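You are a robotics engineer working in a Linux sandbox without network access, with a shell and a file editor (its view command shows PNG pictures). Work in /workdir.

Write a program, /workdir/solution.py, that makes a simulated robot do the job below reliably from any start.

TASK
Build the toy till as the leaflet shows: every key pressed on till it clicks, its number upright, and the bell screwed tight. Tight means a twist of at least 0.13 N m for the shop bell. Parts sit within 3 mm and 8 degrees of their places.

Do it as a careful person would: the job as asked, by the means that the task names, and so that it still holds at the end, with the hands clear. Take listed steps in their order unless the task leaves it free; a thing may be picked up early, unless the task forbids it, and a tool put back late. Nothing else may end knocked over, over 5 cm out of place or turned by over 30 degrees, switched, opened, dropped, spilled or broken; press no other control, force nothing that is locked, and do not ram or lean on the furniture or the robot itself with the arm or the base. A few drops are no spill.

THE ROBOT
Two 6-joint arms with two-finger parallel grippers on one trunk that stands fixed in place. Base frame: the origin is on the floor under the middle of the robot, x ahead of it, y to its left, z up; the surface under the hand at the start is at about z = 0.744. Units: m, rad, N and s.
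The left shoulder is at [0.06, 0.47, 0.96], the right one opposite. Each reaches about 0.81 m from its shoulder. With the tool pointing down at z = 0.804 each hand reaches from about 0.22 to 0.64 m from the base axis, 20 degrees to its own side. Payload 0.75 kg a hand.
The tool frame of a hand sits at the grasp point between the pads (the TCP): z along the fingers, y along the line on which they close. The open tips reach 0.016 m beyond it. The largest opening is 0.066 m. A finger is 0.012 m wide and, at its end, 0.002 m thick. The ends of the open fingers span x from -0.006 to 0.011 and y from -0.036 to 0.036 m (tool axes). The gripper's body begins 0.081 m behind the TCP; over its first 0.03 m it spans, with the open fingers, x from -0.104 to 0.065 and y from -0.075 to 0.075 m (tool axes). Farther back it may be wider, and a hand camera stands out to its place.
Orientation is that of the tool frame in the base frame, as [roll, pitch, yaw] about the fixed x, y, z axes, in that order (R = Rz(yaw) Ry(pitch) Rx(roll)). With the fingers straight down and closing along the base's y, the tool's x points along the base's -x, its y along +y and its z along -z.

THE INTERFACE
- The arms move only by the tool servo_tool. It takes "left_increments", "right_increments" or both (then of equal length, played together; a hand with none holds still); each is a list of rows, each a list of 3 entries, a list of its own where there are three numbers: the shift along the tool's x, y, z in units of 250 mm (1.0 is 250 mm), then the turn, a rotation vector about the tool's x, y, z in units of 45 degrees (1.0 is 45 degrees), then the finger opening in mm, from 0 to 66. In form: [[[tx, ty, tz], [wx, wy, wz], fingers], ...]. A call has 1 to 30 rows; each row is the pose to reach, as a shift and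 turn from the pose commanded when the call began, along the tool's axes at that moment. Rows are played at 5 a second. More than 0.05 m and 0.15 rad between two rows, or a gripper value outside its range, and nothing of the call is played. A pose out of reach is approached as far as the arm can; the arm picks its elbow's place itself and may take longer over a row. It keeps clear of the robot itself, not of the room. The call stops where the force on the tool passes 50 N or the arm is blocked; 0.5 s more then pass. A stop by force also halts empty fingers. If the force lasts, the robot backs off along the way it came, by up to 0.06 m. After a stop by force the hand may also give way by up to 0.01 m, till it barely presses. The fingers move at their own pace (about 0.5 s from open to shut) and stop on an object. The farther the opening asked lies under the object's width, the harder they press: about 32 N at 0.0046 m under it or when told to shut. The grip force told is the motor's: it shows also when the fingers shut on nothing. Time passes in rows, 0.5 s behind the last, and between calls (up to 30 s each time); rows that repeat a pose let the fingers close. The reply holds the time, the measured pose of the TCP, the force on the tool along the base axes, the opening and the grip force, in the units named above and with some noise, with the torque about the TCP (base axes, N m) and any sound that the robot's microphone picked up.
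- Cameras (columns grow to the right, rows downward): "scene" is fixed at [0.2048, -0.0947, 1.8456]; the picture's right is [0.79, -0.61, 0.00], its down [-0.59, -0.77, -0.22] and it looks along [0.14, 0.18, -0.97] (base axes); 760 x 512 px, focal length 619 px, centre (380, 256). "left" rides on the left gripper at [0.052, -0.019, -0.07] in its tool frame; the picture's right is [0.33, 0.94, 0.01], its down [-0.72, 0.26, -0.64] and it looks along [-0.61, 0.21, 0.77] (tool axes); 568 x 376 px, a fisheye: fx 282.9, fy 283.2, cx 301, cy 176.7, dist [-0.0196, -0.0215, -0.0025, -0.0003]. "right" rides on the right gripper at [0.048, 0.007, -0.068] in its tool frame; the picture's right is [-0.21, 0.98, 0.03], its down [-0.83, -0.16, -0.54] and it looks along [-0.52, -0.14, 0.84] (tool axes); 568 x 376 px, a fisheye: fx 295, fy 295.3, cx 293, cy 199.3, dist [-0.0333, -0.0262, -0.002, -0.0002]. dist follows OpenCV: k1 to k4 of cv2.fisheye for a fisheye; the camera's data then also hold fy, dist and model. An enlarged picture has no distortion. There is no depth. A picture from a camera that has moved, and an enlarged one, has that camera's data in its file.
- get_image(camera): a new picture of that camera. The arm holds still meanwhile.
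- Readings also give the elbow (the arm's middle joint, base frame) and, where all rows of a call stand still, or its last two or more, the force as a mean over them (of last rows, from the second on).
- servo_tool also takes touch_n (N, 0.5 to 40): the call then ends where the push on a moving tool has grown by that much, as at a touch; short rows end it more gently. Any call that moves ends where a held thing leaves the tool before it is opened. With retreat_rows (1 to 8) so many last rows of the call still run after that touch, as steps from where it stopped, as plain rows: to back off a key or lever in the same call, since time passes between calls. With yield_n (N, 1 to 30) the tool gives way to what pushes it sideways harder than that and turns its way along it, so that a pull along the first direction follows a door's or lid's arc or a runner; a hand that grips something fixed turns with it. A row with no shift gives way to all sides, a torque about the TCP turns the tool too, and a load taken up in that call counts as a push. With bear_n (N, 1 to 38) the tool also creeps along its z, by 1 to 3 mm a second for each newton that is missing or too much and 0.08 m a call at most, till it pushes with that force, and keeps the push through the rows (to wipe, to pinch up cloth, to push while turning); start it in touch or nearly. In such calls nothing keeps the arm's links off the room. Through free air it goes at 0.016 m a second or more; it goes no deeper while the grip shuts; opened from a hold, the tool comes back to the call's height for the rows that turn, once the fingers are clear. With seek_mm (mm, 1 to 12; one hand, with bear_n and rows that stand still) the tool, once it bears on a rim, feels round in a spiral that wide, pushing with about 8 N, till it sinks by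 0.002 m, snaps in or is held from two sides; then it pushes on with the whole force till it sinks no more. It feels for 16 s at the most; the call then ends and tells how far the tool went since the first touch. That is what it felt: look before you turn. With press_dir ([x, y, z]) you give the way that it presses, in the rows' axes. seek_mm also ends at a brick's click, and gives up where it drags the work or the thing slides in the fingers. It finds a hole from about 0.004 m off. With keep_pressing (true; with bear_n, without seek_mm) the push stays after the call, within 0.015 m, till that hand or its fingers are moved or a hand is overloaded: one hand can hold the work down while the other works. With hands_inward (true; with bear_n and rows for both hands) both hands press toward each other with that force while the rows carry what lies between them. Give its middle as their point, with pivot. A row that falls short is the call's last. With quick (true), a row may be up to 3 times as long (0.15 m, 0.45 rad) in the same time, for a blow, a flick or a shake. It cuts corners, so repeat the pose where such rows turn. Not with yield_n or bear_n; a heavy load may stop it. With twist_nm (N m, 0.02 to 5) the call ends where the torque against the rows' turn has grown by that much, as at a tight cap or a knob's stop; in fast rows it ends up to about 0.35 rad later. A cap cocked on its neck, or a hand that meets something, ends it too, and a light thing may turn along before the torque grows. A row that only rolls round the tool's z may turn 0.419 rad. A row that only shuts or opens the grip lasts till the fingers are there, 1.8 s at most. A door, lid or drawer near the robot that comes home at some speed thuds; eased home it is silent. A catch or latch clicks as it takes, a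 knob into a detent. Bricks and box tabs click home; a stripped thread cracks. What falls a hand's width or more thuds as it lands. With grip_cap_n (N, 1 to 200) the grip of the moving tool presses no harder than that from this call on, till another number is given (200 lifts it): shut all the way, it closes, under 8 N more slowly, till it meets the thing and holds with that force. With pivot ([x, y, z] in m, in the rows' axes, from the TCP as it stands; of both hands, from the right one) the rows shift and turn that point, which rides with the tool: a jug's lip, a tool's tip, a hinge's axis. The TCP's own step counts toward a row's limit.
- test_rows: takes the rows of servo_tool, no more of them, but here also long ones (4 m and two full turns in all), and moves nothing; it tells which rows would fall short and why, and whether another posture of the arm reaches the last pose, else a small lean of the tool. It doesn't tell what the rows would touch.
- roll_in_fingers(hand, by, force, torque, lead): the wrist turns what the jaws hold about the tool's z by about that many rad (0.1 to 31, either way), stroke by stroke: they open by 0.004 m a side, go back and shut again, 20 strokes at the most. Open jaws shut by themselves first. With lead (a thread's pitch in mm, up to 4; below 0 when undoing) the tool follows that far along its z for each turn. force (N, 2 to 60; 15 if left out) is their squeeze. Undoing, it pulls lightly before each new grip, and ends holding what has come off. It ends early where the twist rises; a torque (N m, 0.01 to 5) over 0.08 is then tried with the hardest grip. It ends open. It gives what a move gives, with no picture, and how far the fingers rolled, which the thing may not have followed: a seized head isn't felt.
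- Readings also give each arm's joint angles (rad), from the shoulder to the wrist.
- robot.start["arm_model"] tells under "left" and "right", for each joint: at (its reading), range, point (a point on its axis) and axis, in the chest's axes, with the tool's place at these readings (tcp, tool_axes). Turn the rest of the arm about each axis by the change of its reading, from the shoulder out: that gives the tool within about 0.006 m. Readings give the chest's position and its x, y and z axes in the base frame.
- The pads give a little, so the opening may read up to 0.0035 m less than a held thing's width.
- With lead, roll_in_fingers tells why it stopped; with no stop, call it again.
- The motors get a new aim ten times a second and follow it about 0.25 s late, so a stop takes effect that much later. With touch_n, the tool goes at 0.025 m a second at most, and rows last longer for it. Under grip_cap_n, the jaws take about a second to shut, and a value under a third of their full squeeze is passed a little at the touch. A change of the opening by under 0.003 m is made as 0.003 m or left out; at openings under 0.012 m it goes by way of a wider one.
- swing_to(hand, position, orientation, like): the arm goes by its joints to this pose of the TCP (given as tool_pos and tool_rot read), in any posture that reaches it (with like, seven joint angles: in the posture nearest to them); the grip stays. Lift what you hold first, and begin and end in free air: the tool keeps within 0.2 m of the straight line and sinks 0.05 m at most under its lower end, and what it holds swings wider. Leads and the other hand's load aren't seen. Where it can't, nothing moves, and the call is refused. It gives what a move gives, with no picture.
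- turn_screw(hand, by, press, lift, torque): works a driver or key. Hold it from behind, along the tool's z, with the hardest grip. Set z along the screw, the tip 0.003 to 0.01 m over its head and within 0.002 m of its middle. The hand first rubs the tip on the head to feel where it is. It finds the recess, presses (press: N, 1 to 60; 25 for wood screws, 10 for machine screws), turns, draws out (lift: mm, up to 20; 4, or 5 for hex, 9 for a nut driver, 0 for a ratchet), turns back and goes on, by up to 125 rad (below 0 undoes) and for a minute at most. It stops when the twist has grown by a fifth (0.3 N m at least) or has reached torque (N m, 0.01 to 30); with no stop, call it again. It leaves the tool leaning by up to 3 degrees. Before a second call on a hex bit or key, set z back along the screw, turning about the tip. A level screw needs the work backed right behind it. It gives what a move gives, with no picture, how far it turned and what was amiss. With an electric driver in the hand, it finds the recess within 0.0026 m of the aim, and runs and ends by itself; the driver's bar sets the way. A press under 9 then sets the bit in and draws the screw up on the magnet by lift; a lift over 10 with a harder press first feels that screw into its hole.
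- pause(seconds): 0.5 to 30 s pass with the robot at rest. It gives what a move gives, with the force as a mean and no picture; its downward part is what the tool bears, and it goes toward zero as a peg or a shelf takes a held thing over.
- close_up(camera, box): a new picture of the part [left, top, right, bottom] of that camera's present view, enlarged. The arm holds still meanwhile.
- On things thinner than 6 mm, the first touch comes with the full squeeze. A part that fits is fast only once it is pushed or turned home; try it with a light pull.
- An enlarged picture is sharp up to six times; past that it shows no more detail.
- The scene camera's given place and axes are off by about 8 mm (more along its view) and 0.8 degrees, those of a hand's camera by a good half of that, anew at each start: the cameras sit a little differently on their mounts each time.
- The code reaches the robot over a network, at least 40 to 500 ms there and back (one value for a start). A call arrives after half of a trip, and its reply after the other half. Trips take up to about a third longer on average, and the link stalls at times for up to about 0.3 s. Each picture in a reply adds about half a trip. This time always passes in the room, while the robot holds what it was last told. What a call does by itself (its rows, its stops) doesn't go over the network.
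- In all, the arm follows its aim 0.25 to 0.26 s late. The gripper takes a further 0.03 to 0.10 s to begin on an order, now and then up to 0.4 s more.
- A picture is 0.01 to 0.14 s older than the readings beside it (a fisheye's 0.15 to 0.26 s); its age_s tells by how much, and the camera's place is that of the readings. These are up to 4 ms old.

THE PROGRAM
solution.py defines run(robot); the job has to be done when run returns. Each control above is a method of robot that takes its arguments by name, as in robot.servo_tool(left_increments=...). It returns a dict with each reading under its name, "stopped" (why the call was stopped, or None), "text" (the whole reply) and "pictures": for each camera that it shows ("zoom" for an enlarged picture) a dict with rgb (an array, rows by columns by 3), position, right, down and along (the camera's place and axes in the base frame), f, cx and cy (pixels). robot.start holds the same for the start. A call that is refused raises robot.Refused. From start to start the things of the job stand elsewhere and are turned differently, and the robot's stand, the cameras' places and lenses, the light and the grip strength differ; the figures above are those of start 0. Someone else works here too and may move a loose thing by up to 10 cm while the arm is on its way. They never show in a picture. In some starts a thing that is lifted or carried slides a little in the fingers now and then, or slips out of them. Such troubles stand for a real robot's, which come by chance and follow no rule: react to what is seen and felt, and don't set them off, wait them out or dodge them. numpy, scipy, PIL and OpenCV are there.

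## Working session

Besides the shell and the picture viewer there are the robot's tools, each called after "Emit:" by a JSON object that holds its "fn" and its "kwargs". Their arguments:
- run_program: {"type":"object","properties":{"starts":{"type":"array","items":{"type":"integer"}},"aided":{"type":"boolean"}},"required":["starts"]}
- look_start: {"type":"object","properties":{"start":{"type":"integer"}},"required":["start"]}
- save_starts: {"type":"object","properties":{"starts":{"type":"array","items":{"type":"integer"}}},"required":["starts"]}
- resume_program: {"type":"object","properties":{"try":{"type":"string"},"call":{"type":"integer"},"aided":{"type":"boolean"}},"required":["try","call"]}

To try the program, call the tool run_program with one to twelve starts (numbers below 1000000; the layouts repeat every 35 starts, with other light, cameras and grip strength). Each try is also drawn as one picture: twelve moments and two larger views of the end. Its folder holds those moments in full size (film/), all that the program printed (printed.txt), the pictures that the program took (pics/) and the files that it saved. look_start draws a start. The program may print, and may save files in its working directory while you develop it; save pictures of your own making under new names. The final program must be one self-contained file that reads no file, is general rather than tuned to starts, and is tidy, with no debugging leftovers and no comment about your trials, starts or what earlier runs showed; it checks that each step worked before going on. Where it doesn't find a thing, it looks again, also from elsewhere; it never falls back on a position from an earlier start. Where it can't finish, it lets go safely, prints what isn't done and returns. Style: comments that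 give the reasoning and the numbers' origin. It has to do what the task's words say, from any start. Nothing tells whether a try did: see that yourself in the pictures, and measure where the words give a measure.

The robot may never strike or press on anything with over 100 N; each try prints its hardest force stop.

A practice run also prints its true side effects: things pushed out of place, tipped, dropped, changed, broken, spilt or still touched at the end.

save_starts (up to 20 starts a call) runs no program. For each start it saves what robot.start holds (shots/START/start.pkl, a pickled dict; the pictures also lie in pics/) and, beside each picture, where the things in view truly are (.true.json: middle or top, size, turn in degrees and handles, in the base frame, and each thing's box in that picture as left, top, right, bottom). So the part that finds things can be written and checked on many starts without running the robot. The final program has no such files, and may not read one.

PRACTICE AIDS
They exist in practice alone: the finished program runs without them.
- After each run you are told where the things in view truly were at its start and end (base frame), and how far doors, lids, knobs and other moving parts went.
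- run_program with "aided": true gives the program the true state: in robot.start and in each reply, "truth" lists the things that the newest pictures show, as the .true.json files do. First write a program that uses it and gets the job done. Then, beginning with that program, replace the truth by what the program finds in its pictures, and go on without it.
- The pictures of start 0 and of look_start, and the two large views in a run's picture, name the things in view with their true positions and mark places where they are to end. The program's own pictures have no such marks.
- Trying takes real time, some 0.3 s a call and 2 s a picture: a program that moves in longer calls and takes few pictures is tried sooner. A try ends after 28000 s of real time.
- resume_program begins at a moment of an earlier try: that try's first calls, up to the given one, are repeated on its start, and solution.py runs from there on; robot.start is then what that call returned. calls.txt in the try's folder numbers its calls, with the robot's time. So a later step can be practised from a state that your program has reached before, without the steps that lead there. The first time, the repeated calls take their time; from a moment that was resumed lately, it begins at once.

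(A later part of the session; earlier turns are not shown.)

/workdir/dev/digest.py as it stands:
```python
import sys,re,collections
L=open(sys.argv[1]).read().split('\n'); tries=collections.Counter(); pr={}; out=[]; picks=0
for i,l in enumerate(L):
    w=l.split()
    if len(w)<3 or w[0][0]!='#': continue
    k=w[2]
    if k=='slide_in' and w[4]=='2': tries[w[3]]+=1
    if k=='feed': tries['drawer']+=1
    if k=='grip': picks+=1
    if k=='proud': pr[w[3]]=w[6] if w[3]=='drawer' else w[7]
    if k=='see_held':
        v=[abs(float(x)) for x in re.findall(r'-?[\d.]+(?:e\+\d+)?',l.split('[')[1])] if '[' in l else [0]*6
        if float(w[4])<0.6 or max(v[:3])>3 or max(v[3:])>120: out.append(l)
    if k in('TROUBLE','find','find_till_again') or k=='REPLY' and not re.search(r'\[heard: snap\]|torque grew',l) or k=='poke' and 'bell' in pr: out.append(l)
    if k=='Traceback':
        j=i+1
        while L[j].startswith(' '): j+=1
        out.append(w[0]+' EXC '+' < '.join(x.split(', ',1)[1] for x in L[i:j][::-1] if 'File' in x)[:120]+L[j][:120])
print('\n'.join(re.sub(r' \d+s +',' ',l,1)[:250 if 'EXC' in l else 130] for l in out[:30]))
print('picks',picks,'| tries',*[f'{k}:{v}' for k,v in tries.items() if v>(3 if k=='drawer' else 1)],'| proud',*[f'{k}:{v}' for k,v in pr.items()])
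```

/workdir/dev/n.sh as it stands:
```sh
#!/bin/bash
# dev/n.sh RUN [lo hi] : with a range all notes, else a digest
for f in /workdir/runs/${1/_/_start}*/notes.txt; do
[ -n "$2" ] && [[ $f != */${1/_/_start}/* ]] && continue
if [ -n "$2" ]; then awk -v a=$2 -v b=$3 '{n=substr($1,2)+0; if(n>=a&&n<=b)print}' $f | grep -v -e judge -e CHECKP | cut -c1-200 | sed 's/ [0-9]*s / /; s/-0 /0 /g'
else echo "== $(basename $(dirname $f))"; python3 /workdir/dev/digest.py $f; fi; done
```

Emit:
{"fn": "run_program", "kwargs": {"starts": [44,57,30,10,50,40]}}

```text
start 44: the program ran to its end; ended at 1481 s after 1140 calls; force stops 0; side effects: none; picture: runs/025_start44/film.png
truly, at the start (base frame, m): till body middle [0.515, -0.024, 0.787], turned -77.0 degrees; cash insert middle [0.552, 0.22, 0.764], turned -134.0 degrees; display post middle [0.704, -0.167, 0.781], turned -95.0 degrees; price display middle [0.382, -0.33, 0.767], turned -68.0 degrees; paper roll middle [0.56, -0.491, 0.763], turned -84.0 degrees; gold play coin middle [0.448, -0.229, 0.768], turned 103.0 degrees; silver play coin middle [0.47, -0.321, 0.766], turned 103.0 degrees; brown play coin middle [0.459, -0.276, 0.764], turned 103.0 degrees; number five key middle [0.308, 0.22, 0.755], turned -26.0 degrees; number seven key middle [0.368, 0.328, 0.755], turned 50.0 degrees; number two key middle [0.385, 0.282, 0.755], turned -103.0 degrees; number nine key middle [0.338, 0.066, 0.755], turned -158.0 degrees; number one key middle [0.291, 0.357, 0.755], turned 6.0 degrees; number zero key middle [0.331, 0.127, 0.755], turned 173.0 degrees; number eight key middle [0.566, 0.43, 0.755], turned 167.0 degrees; number three key middle [0.369, -0.017, 0.755], turned -149.0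 degrees
truly, at the end (base frame, m): till body middle [0.415, -0.001, 0.787], turned -168.0 degrees; cash insert middle [0.407, 0.035, 0.77], turned -167.0 degrees; display post middle [0.704, -0.167, 0.781], turned -95.0 degrees; price display middle [0.382, -0.33, 0.767], turned -68.0 degrees; paper roll middle [0.56, -0.491, 0.763], turned -84.0 degrees; gold play coin middle [0.448, -0.229, 0.768], turned 103.0 degrees; silver play coin middle [0.47, -0.321, 0.766], turned 103.0 degrees; brown play coin middle [0.459, -0.276, 0.764], turned 103.0 degrees; number five key middle [0.457, 0.031, 0.805], turned -167.0 degrees; number seven key middle [0.5, 0.004, 0.805], turned -168.0 degrees; number two key middle [0.385, 0.282, 0.755], turned -103.0 degrees; number nine key middle [0.429, -0.012, 0.805], turned -168.0 degrees; number one key middle [0.291, 0.357, 0.755], turned 6.0 degrees; number zero key middle [0.293, 0.241, 0.755], turned -119.0 degrees; number eight key middle [0.465, -0.004, 0.805], turned -168.0 degrees; number three key middle [0.398, 0.388, 0.755], turned -180.0 degrees
bell: tightened with 0.20 N m
the key 7 doesn't go into its seat
the key 7 doesn't go into its seat
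the key 6 could not be taken
the key 6 could not be taken
the key 6 could not be taken
the key 6 could not be taken
the key 6 could not be taken
the key 6 could not be taken
the key 6 could not be taken
Stopped: that step failed seven times. Not done: key 6, key 1, key 2, key 3, key 0, key total, brown coin, silver coin, gold coin, roll, post, display
real 1475 s, cpu 45 s

start 57: the program ran to its end; ended at 698 s after 553 calls; force stops 0; side effects: none; picture: runs/025_start57/film.png
truly, at the start (base frame, m): till body middle [0.454, -0.077, 0.777], turned -176.0 degrees; cash insert middle [0.513, 0.311, 0.757], turned 10.0 degrees; display post middle [0.205, -0.135, 0.772], turned -154.0 degrees; price display middle [0.451, -0.368, 0.76], turned 86.0 degrees; paper roll middle [0.259, -0.24, 0.756], turned 91.0 degrees; gold play coin middle [0.35, -0.413, 0.76], turned 94.0 degrees; silver play coin middle [0.344, -0.327, 0.759], turned 97.0 degrees; brown play coin middle [0.347, -0.371, 0.757], turned 94.0 degrees; number five key middle [0.262, 0.359, 0.748], turned 174.0 degrees; number seven key middle [0.257, 0.292, 0.748], turned 4.0 degrees; number two key middle [0.301, 0.055, 0.748], turned 64.0 degrees; number nine key middle [0.3, -0.106, 0.748], turned 45.0 degrees; number one key middle [0.28, 0.192, 0.748], turned 130.0 degrees; number zero key middle [0.525, 0.11, 0.748], turned -103.0 degrees; number eight key middle [0.262, -0.03, 0.748], turned 141.0 degrees; number three key middle [0.217, 0.133, 0.748], turned 79.0 degrees
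truly, at the end (base frame, m): till body middle [0.356, 0.0, 0.777], turned 180.0 degrees; cash insert middle [0.516, 0.397, 0.757], turned 30.0 degrees; display post middle [0.205, -0.135, 0.772], turned -154.0 degrees; price display middle [0.451, -0.368, 0.76], turned 86.0 degrees; paper roll middle [0.259, -0.24, 0.756], turned 91.0 degrees; gold play coin middle [0.35, -0.413, 0.76], turned 94.0 degrees; silver play coin middle [0.344, -0.327, 0.759], turned 97.0 degrees; brown play coin middle [0.347, -0.371, 0.757], turned 94.0 degrees; number five key middle [0.262, 0.359, 0.748], turned 174.0 degrees; number seven key middle [0.257, 0.292, 0.748], turned 4.0 degrees; number two key middle [0.416, 0.493, 0.748], turned -179.0 degrees; number nine key middle [0.3, -0.106, 0.748], turned 45.0 degrees; number one key middle [0.4, 0.263, 0.748], turned -180.0 degrees; number zero key middle [0.525, 0.11, 0.748], turned -103.0 degrees; number eight key middle [0.266, -0.132, 0.748], turned 180.0 degrees; number three key middle [0.217, 0.133, 0.748], turned 79.0 degrees
the till is not seen where it was
the till is not seen where it was
the till is not seen where it was
the till is not seen where it was
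the till is not seen where it was
the till is not seen where it was
the till is not seen where it was
Stopped: that step failed seven times. Not done: drawer, bell, key 7, key 8, key 9, key 4, key 5, key 6, key 1, key 2, key 3, key 0, key total, brown coin, silver coin, gold coin, roll, post, display
real 829 s, cpu 154 s

start 30: the program ran to its end; ended at 244 s after 258 calls; force stops 0; side effects: none; picture: runs/025_start30/film.png
truly, at the start (base frame, m): till body middle [0.424, -0.052, 0.786], turned -118.0 degrees; cash insert middle [0.471, 0.27, 0.765], turned -90.0 degrees; display post middle [0.453, -0.4, 0.78], turned 70.0 degrees; price display middle [0.439, -0.496, 0.768], turned -51.0 degrees; paper roll middle [0.276, -0.023, 0.764], turned 148.0 degrees; gold play coin middle [0.273, -0.342, 0.769], turned -100.0 degrees; silver play coin middle [0.288, -0.253, 0.767], turned -100.0 degrees; brown play coin middle [0.28, -0.299, 0.765], turned 80.0 degrees; number five key middle [0.266, 0.172, 0.756], turned 126.0 degrees; number seven key middle [0.346, 0.13, 0.756], turned 87.0 degrees; number two key middle [0.232, 0.147, 0.756], turned 28.0 degrees; number nine key middle [0.347, 0.241, 0.756], turned 109.0 degrees; number one key middle [0.627, 0.339, 0.756], turned 64.0 degrees; number zero key middle [0.41, 0.375, 0.756], turned 23.0 degrees; number eight key middle [0.675, 0.16, 0.756], turned 142.0 degrees; number three key middle [0.274, 0.112, 0.756], turned -68.0 degrees
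truly, at the end (base frame, m): till body middle [0.424, -0.052, 0.786], turned -118.0 degrees; cash insert middle [0.471, 0.27, 0.765], turned -90.0 degrees; display post middle [0.453, -0.4, 0.78], turned 70.0 degrees; price display middle [0.439, -0.496, 0.768], turned -51.0 degrees; paper roll middle [0.276, -0.023, 0.764], turned 148.0 degrees; gold play coin middle [0.273, -0.342, 0.769], turned -100.0 degrees; silver play coin middle [0.288, -0.253, 0.767], turned -100.0 degrees; brown play coin middle [0.28, -0.299, 0.765], turned 80.0 degrees; number five key middle [0.422, 0.494, 0.756], turned -150.0 degrees; number seven key middle [0.364, 0.455, 0.756], turned 90.0 degrees; number two key middle [0.354, 0.319, 0.756], turned 119.0 degrees; number nine key middle [0.347, 0.241, 0.756], turned 109.0 degrees; number one key middle [0.627, 0.339, 0.756], turned 64.0 degrees; number zero key middle [0.41, 0.375, 0.756], turned 23.0 degrees; number eight key middle [0.675, 0.16, 0.756], turned 142.0 degrees; number three key middle [0.492, 0.495, 0.756], turned -30.0 degrees
no hand can take the key total from where it lies
no hand can take the key total from where it lies
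no hand can take the key total from where it lies
no hand can take the key total from where it lies
no hand can take the key total from where it lies
no hand can take the key total from where it lies
no hand can take the key total from where it lies
Stopped: that step failed seven times. Not done: drawer, bell, key 7, key 8, key 9, key 4, key 5, key 6, key 1, key 2, key 3, key 0, key total, brown coin, silver coin, gold coin, roll, post, display
real 270 s, cpu 18 s

start 10: the program ran to its end; ended at 164 s after 198 calls; force stops 0; side effects: none; picture: runs/025_start10/film.png
truly, at the start (base frame, m): till body middle [0.503, -0.028, 0.782], turned -98.0 degrees; cash insert middle [0.561, 0.382, 0.759], turned 179.0 degrees; display post middle [0.562, -0.427, 0.775], turned 77.0 degrees; price display middle [0.547, -0.326, 0.762], turned -90.0 degrees; paper roll middle [0.363, -0.199, 0.758], turned 59.0 degrees; gold play coin middle [0.447, -0.408, 0.763], turned 109.0 degrees; silver play coin middle [0.416, -0.317, 0.761], turned 109.0 degrees; brown play coin middle [0.432, -0.363, 0.759], turned 109.0 degrees; number five key middle [0.371, 0.174, 0.749], turned -80.0 degrees; number seven key middle [0.294, 0.268, 0.749], turned 107.0 degrees; number two key middle [0.3, 0.039, 0.749], turned -156.0 degrees; number nine key middle [0.351, -0.01, 0.749], turned -160.0 degrees; number one key middle [0.308, 0.425, 0.749], turned 26.0 degrees; number zero key middle [0.323, 0.138, 0.749], turned 89.0 degrees; number eight key middle [0.658, 0.085, 0.749], turned -166.0 degrees; number three key middle [0.339, -0.083, 0.749], turned -151.0 degrees
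truly, at the end (base frame, m): till body middle [0.503, -0.028, 0.782], turned -98.0 degrees; cash insert middle [0.561, 0.382, 0.759], turned 179.0 degrees; display post middle [0.562, -0.427, 0.775], turned 77.0 degrees; price display middle [0.547, -0.326, 0.762], turned -90.0 degrees; paper roll middle [0.363, -0.199, 0.758], turned 59.0 degrees; gold play coin middle [0.447, -0.408, 0.763], turned 109.0 degrees; silver play coin middle [0.416, -0.317, 0.761], turned 109.0 degrees; brown play coin middle [0.432, -0.363, 0.759], turned 109.0 degrees; number five key middle [0.371, 0.174, 0.749], turned -80.0 degrees; number seven key middle [0.294, 0.268, 0.749], turned 107.0 degrees; number two key middle [0.3, 0.039, 0.749], turned -156.0 degrees; number nine key middle [0.351, -0.01, 0.749], turned -160.0 degrees; number one key middle [0.308, 0.425, 0.749], turned 26.0 degrees; number zero key middle [0.323, 0.138, 0.749], turned 89.0 degrees; number eight key middle [0.658, 0.085, 0.749], turned -166.0 degrees; number three key middle [0.339, -0.083, 0.749], turned -151.0 degrees
no hand can take the key total from where it lies
no hand can take the key total from where it lies
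no hand can take the key total from where it lies
no hand can take the key total from where it lies
no hand can take the key total from where it lies
no hand can take the key total from where it lies
no hand can take the key total from where it lies
Stopped: that step failed seven times. Not done: drawer, bell, key 7, key 8, key 9, key 4, key 5, key 6, key 1, key 2, key 3, key 0, key total, brown coin, silver coin, gold coin, roll, post, display
real 194 s, cpu 18 s

start 50: the program ran to its end; ended at 278 s after 252 calls; force stops 0; side effects: none; picture: runs/025_start50/film.png
truly, at the start (base frame, m): till body middle [0.538, -0.064, 0.77], turned -112.0 degrees; cash insert middle [0.595, 0.354, 0.749], turned -6.0 degrees; display post middle [0.685, 0.13, 0.764], turned -42.0 degrees; price display middle [0.746, -0.362, 0.752], turned -41.0 degrees; paper roll middle [0.437, -0.243, 0.748], turned 163.0 degrees; gold play coin middle [0.438, -0.431, 0.753], turned 78.0 degrees; silver play coin middle [0.456, -0.345, 0.751], turned 78.0 degrees; brown play coin middle [0.447, -0.389, 0.749], turned 78.0 degrees; number five key middle [0.324, 0.007, 0.741], turned -133.0 degrees; number seven key middle [0.406, 0.366, 0.741], turned -31.0 degrees; number two key middle [0.435, 0.241, 0.741], turned -71.0 degrees; number nine key middle [0.401, 0.212, 0.741], turned 80.0 degrees; number one key middle [0.425, 0.02, 0.741], turned 128.0 degrees; number zero key middle [0.586, 0.125, 0.741], turned 141.0 degrees; number eight key middle [0.39, 0.054, 0.741], turned 18.0 degrees; number three key middle [0.655, 0.207, 0.741], turned -116.0 degrees
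truly, at the end (base frame, m): till body middle [0.538, -0.064, 0.77], turned -112.0 degrees; cash insert middle [0.595, 0.354, 0.749], turned -6.0 degrees; display post middle [0.685, 0.13, 0.764], turned -42.0 degrees; price display middle [0.746, -0.362, 0.752], turned -41.0 degrees; paper roll middle [0.437, -0.243, 0.748], turned 163.0 degrees; gold play coin middle [0.438, -0.431, 0.753], turned 78.0 degrees; silver play coin middle [0.456, -0.345, 0.751], turned 78.0 degrees; brown play coin middle [0.447, -0.389, 0.749], turned 78.0 degrees; number five key middle [0.324, 0.007, 0.741], turned -133.0 degrees; number seven key middle [0.406, 0.366, 0.741], turned -31.0 degrees; number two key middle [0.454, 0.285, 0.741], turned -120.0 degrees; number nine key middle [0.425, 0.492, 0.741], turned -151.0 degrees; number one key middle [0.463, 0.439, 0.741], turned 121.0 degrees; number zero key middle [0.586, 0.125, 0.741], turned 141.0 degrees; number eight key middle [0.482, 0.533, 0.741], turned -1.0 degrees; number three key middle [0.655, 0.207, 0.741], turned -116.0 degrees
no hand can take the key 5 from where it lies
no hand can take the key 5 from where it lies
no hand can take the key 5 from where it lies
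no hand can take the key 5 from where it lies
no hand can take the key 5 from where it lies
no hand can take the key 5 from where it lies
no hand can take the key 5 from where it lies
Stopped: that step failed seven times. Not done: drawer, bell, key 7, key 8, key 9, key 4, key 5, key 6, key 1, key 2, key 3, key 0, key total, brown coin, silver coin, gold coin, roll, post, display
real 279 s, cpu 15 s

start 40: the program ran to its end; ended at 1816 s after 1171 calls; force stops 0; side effects: none; picture: runs/025_start40/film.png
truly, at the start (base frame, m): till body middle [0.562, 0.036, 0.785], turned -48.0 degrees; cash insert middle [0.566, 0.351, 0.764], turned -80.0 degrees; display post middle [0.576, -0.25, 0.779], turned -151.0 degrees; price display middle [0.442, -0.053, 0.767], turned 107.0 degrees; paper roll middle [0.723, -0.319, 0.763], turned -23.0 degrees; gold play coin middle [0.352, -0.28, 0.768], turned 100.0 degrees; silver play coin middle [0.337, -0.192, 0.766], turned 100.0 degrees; brown play coin middle [0.344, -0.237, 0.764], turned 100.0 degrees; number five key middle [0.331, 0.084, 0.755], turned 76.0 degrees; number seven key middle [0.315, 0.469, 0.755], turned -173.0 degrees; number two key middle [0.37, -0.072, 0.755], turned -180.0 degrees; number nine key middle [0.31, 0.05, 0.755], turned 118.0 degrees; number one key middle [0.312, 0.308, 0.755], turned -173.0 degrees; number zero key middle [0.374, 0.177, 0.755], turned -171.0 degrees; number eight key middle [0.458, 0.33, 0.755], turned 70.0 degrees; number three key middle [0.544, 0.216, 0.755], turned 61.0 degrees
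truly, at the end (base frame, m): till body middle [0.401, 0.024, 0.785], turned -165.0 degrees; cash insert middle [0.393, 0.057, 0.77], turned -165.0 degrees; display post middle [0.576, -0.25, 0.779], turned -151.0 degrees; price display middle [0.461, -0.299, 0.767], turned 150.0 degrees; paper roll middle [0.723, -0.319, 0.763], turned -23.0 degrees; gold play coin middle [0.326, 0.008, 0.811], turned -165.0 degrees; silver play coin middle [0.319, 0.036, 0.81], turned -165.0 degrees; brown play coin middle [0.312, 0.064, 0.808], turned -166.0 degrees; number five key middle [0.44, 0.056, 0.803], turned -164.0 degrees; number seven key middle [0.482, 0.031, 0.803], turned -166.0 degrees; number two key middle [0.431, 0.089, 0.803], turned -165.0 degrees; number nine key middle [0.415, 0.014, 0.803], turned -164.0 degrees; number one key middle [0.464, 0.098, 0.803], turned -165.0 degrees; number zero key middle [0.363, 0.071, 0.803], turned -165.0 degrees; number eight key middle [0.449, 0.023, 0.803], turned -165.0 degrees; number three key middle [0.398, 0.08, 0.803], turned -164.0 degrees
bell: tightened with 0.42 N m
the silver coin stands out by 1.7 mm
the roll could not be taken
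the roll could not be taken
the roll could not be taken
the roll could not be taken
the roll could not be taken
the roll could not be taken
the roll could not be taken
Stopped: that step failed seven times. Not done: roll, post, display
real 1731 s, cpu 54 s
```

```bash
cd /workdir && dev/n.sh 025_
```

```text
== 025_start10
#172 TROUBLE no hand can take the key total from where it lies
#176 find_till_again 0.97 <505.4 -24.5 741.6 y-98.0 t0.3>
#176 TROUBLE no hand can take the key total from where it lies
#180 find_till_again 0.97 <505.4 -24.7 741.9 y-98.0 t0.3>
#180 TROUBLE no hand can take the key total from where it lies
#184 find_till_again 0.97 <505.2 -24.5 741.7 y-98.0 t0.3>
#184 TROUBLE no hand can take the key total from where it lies
#188 find_till_again 0.97 <505.6 -24.5 741.7 y-98.0 t0.3>
#188 TROUBLE no hand can take the key total from where it lies
#192 find_till_again 0.98 <505.5 -24.5 741.8 y-98.0 t0.3>
#192 TROUBLE no hand can take the key total from where it lies
#196 find_till_again 0.97 <505.3 -24.8 741.8 y-98.0 t0.3>
#196 TROUBLE no hand can take the key total from where it lies
picks 0 | tries | proud
== 025_start30
#230 TROUBLE no hand can take the key total from where it lies
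#235 find_till_again 1 <429.0 -45.6 748.3 y-117.6 t0.5>
#235 TROUBLE no hand can take the key total from where it lies
#239 find_till_again 1 <429.1 -45.8 748.5 y-117.5 t0.5>
#239 TROUBLE no hand can take the key total from where it lies
#243 find_till_again 1 <429.2 -45.5 748.7 y-117.5 t0.5>
#243 TROUBLE no hand can take the key total from where it lies
#247 find_till_again 1 <429.1 -45.8 748.7 y-117.5 t0.5>
#247 TROUBLE no hand can take the key total from where it lies
#251 find_till_again 1 <429.2 -46.1 748.5 y-117.5 t0.5>
#251 TROUBLE no hand can take the key total from where it lies
#255 find_till_again 1 <428.9 -45.6 748.3 y-117.5 t0.5>
#255 TROUBLE no hand can take the key total from where it lies
picks 4 | tries | proud
== 025_start40
#748 poke left 0.95 <-3.6 0.0 30.5 y180.0 t156.0>
#761 poke left 0.93 <-3.6 0.0 30.5 y180.0 t156.0>
#771 poke left 0.94 <-3.6 0.0 30.5 y180.0 t156.0>
#781 TROUBLE the silver coin stands out by 1.7 mm
#785 find_till_again 0.9 <399.8 23.1 747.9 y-165.3 t0.3>
#787 poke left 0.94 <-3.6 0.0 30.5 y180.0 t156.0>
#811 see_held gold 1 29.2 [0.1 0.1 4.5 1.1 -0.52 -3]
#823 poke left 1.1 <-3.6 0.0 32.4 y180.0 t156.0>
#836 poke left 1.1 <-3.6 0.0 32.4 y180.0 t156.0>
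#846 poke left 1.1 <-3.6 0.0 32.4 y180.0 t156.0>
#864 find roll 1 <721.0 -317.8 764.0 y156.8 t0.2>
#869 find roll 1 <721.1 -317.7 764.0 y156.8 t0.2>
#874 find roll 1 <721.2 -317.7 763.9 y156.7 t0.3>
#879 find roll 1 <721.1 -318.0 763.9 y156.7 t0.3>
#884 find roll 1 <721.2 -318.0 763.9 y156.8 t0.3>
#889 find roll 1 <721.3 -317.6 764.0 y156.7 t0.3>
#894 find roll 1 <721.2 -317.8 763.9 y156.7 t0.2>
#899 find roll 1 <721.3 -317.9 763.8 y156.7 t0.2>
#899 TROUBLE the roll could not be taken
#903 find_till_again 0.88 <399.7 23.3 747.9 y-165.1 t0.2>
#909 find roll 1 <721.2 -318.0 763.6 y156.7 t0.2>
#914 find roll 1 <721.1 -318.0 764.1 y156.7 t0.3>
#919 find roll 1 <721.1 -318.0 763.9 y156.7 t0.3>
#924 find roll 1 <720.8 -317.9 763.9 y156.7 t0.3>
#929 find roll 1 <721.2 -317.8 764.2 y156.8 t0.2>
#934 find roll 1 <721.2 -317.5 764.3 y156.7 t0.2>
#939 find roll 1 <721.1 -317.8 763.8 y156.7 t0.2>
#944 find roll 1 <721.3 -317.6 764.1 y156.8 t0.2>
#944 TROUBLE the roll could not be taken
#948 find_till_again 0.88 <399.6 22.9 747.9 y-165.1 t0.2>
picks 23 | tries 9:2 5:2 | proud drawer:-0.4 bell:-0.3 7:-0.1 8:-0.2 9:-0.5 4:-0.1 5:-0.3 6:-0.4 1:-0.4 2:-0.5 3:-0.8 0:-1.1 total:-1.3 brown:-0.2 silver:0.8 gold:1.6
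== 025_start44
#223 find 9 0.97 <395.6 131.3 753.3 y-169.7 t0.5>
#245 see_held 3 0.8 20.4 [-11 -0.48 2.7 -14.6 687 8.9]
#510 TROUBLE the key 7 doesn't go into its seat
#520 find_till_again 0.95 <418.4 -5.4 747.4 y-167.2 t0.2>
#586 TROUBLE the key 7 doesn't go into its seat
#596 find_till_again 0.97 <419.3 -6.3 747.5 y-167.7 t0.3>
#729 find 6 0.95 <325.8 269.0 753.7 y150.2 t0.8>
#736 find 6 0.95 <325.4 268.7 753.8 y150.1 t0.7>
#743 find 6 0.95 <325.4 269.1 753.7 y150.1 t0.8>
#750 find 6 0.95 <325.4 269.0 753.8 y150.2 t0.7>
#757 find 6 0.95 <325.8 269.1 753.8 y150.2 t0.7>
#764 find 6 0.95 <325.7 268.9 753.7 y150.1 t0.7>
#771 find 6 0.95 <325.5 268.7 753.9 y150.1 t0.7>
#778 find 6 0.95 <325.6 269.1 753.7 y150.1 t0.8>
#778 TROUBLE the key 6 could not be taken
#782 find_till_again 0.9 <420.4 -7.3 747.3 y-168.5 t0.3>
#789 find 6 0.95 <325.8 269.1 753.5 y150.2 t0.8>
#796 find 6 0.95 <325.6 269.1 753.6 y150.1 t0.8>
#803 find 6 0.95 <325.7 268.9 753.9 y150.2 t0.7>
#810 find 6 0.95 <325.6 269.0 753.5 y150.1 t0.8>
#817 find 6 0.95 <325.6 269.0 753.6 y150.1 t0.7>
#824 find 6 0.95 <325.5 269.1 754.0 y150.1 t0.7>
#831 find 6 0.95 <325.4 269.0 753.6 y150.1 t0.8>
#838 find 6 0.95 <325.8 269.0 753.7 y150.1 t0.7>
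#838 TROUBLE the key 6 could not be taken
#842 find_till_again 0.91 <420.5 -7.1 747.4 y-168.5 t0.3>
#849 find 6 0.95 <325.7 268.9 753.8 y150.1 t0.7>
#856 find 6 0.95 <325.6 268.9 753.6 y150.1 t0.8>
#863 find 6 0.95 <325.7 269.0 753.7 y150.1 t0.8>
#870 find 6 0.95 <325.8 269.2 754.0 y150.2 t0.7>
picks 16 | tries 7:15 | proud drawer:-0.2 bell:0.0 7:-0.1 8:-0.0 9:-0.2 4:0.1 5:0.1
== 025_start50
#207 find 1 0.93 <465.4 81.5 739.8 y120.0 t0.1>
#226 TROUBLE no hand can take the key 5 from where it lies
#230 find_till_again 1 <542.9 -54.6 733.8 y-110.8 t0.3>
#230 TROUBLE no hand can take the key 5 from where it lies
#234 find_till_again 1 <542.9 -54.8 733.7 y-110.8 t0.3>
#234 TROUBLE no hand can take the key 5 from where it lies
#238 find_till_again 1 <543.0 -54.8 733.5 y-110.8 t0.3>
#238 TROUBLE no hand can take the key 5 from where it lies
#242 find_till_again 1 <543.2 -54.6 733.7 y-110.8 t0.3>
#242 TROUBLE no hand can take the key 5 from where it lies
#246 find_till_again 1 <543.0 -54.6 733.5 y-110.8 t0.3>
#246 TROUBLE no hand can take the key 5 from where it lies
#250 find_till_again 1 <542.9 -54.7 733.5 y-110.8 t0.3>
#250 TROUBLE no hand can take the key 5 from where it lies
picks 5 | tries | proud
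== 025_start57
#207 find bell 0.73 <297.5 -165.5 745.9 y-9.7 t0.2>
#212 find 3 0.76 <219.9 131.7 747.5 y78.6 t0.3>
#311 find post 0.83 <263.0 -248.2 771.0 y11.4 t0.5>
#401 TROUBLE the till is not seen where it was
#412 find_till_again 0.98 <359.3 -1.9 740.1 y179.6 t0.3>
#423 TROUBLE the till is not seen where it was
#435 find_till_again 0.98 <359.2 -2.1 740.1 y179.6 t0.3>
#446 TROUBLE the till is not seen where it was
#458 find_till_again 0.98 <359.1 -2.0 740.0 y179.6 t0.3>
#469 TROUBLE the till is not seen where it was
#481 find_till_again 0.98 <359.3 -1.9 740.1 y179.6 t0.3>
#492 TROUBLE the till is not seen where it was
#504 find_till_again 0.98 <359.2 -1.6 739.9 y179.6 t0.3>
#515 TROUBLE the till is not seen where it was
#527 find_till_again 0.98 <359.0 -1.6 739.9 y179.6 t0.3>
#538 TROUBLE the till is not seen where it was
#550 find_till_again 0.98 <359.2 -1.9 739.7 y179.6 t0.3>
picks 12 | tries | proud/workdir/dev/digest.py:19: DeprecationWarning: 'count' is passed as positional argument
  print('\n'.join(re.sub(r' \d+s +',' ',l,1)[:250 if 'EXC' in l else 130] for l in out[:30]))
/workdir/dev/digest.py:19: DeprecationWarning: 'count' is passed as positional argument
  print('\n'.join(re.sub(r' \d+s +',' ',l,1)[:250 if 'EXC' in l else 130] for l in out[:30]))
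/workdir/dev/digest.py:19: DeprecationWarning: 'count' is passed as positional argument
  print('\n'.join(re.sub(r' \d+s +',' ',l,1)[:250 if 'EXC' in l else 130] for l in out[:30]))
/workdir/dev/digest.py:19: DeprecationWarning: 'count' is passed as positional argument
  print('\n'.join(re.sub(r' \d+s +',' ',l,1)[:250 if 'EXC' in l else 130] for l in out[:30]))
/workdir/dev/digest.py:19: DeprecationWarning: 'count' is passed as positional argument
  print('\n'.join(re.sub(r' \d+s +',' ',l,1)[:250 if 'EXC' in l else 130] for l in out[:30]))
/workdir/dev/digest.py:19: DeprecationWarning: 'count' is passed as positional argument
  print('\n'.join(re.sub(r' \d+s +',' ',l,1)[:250 if 'EXC' in l else 130] for l in out[:30]))
```

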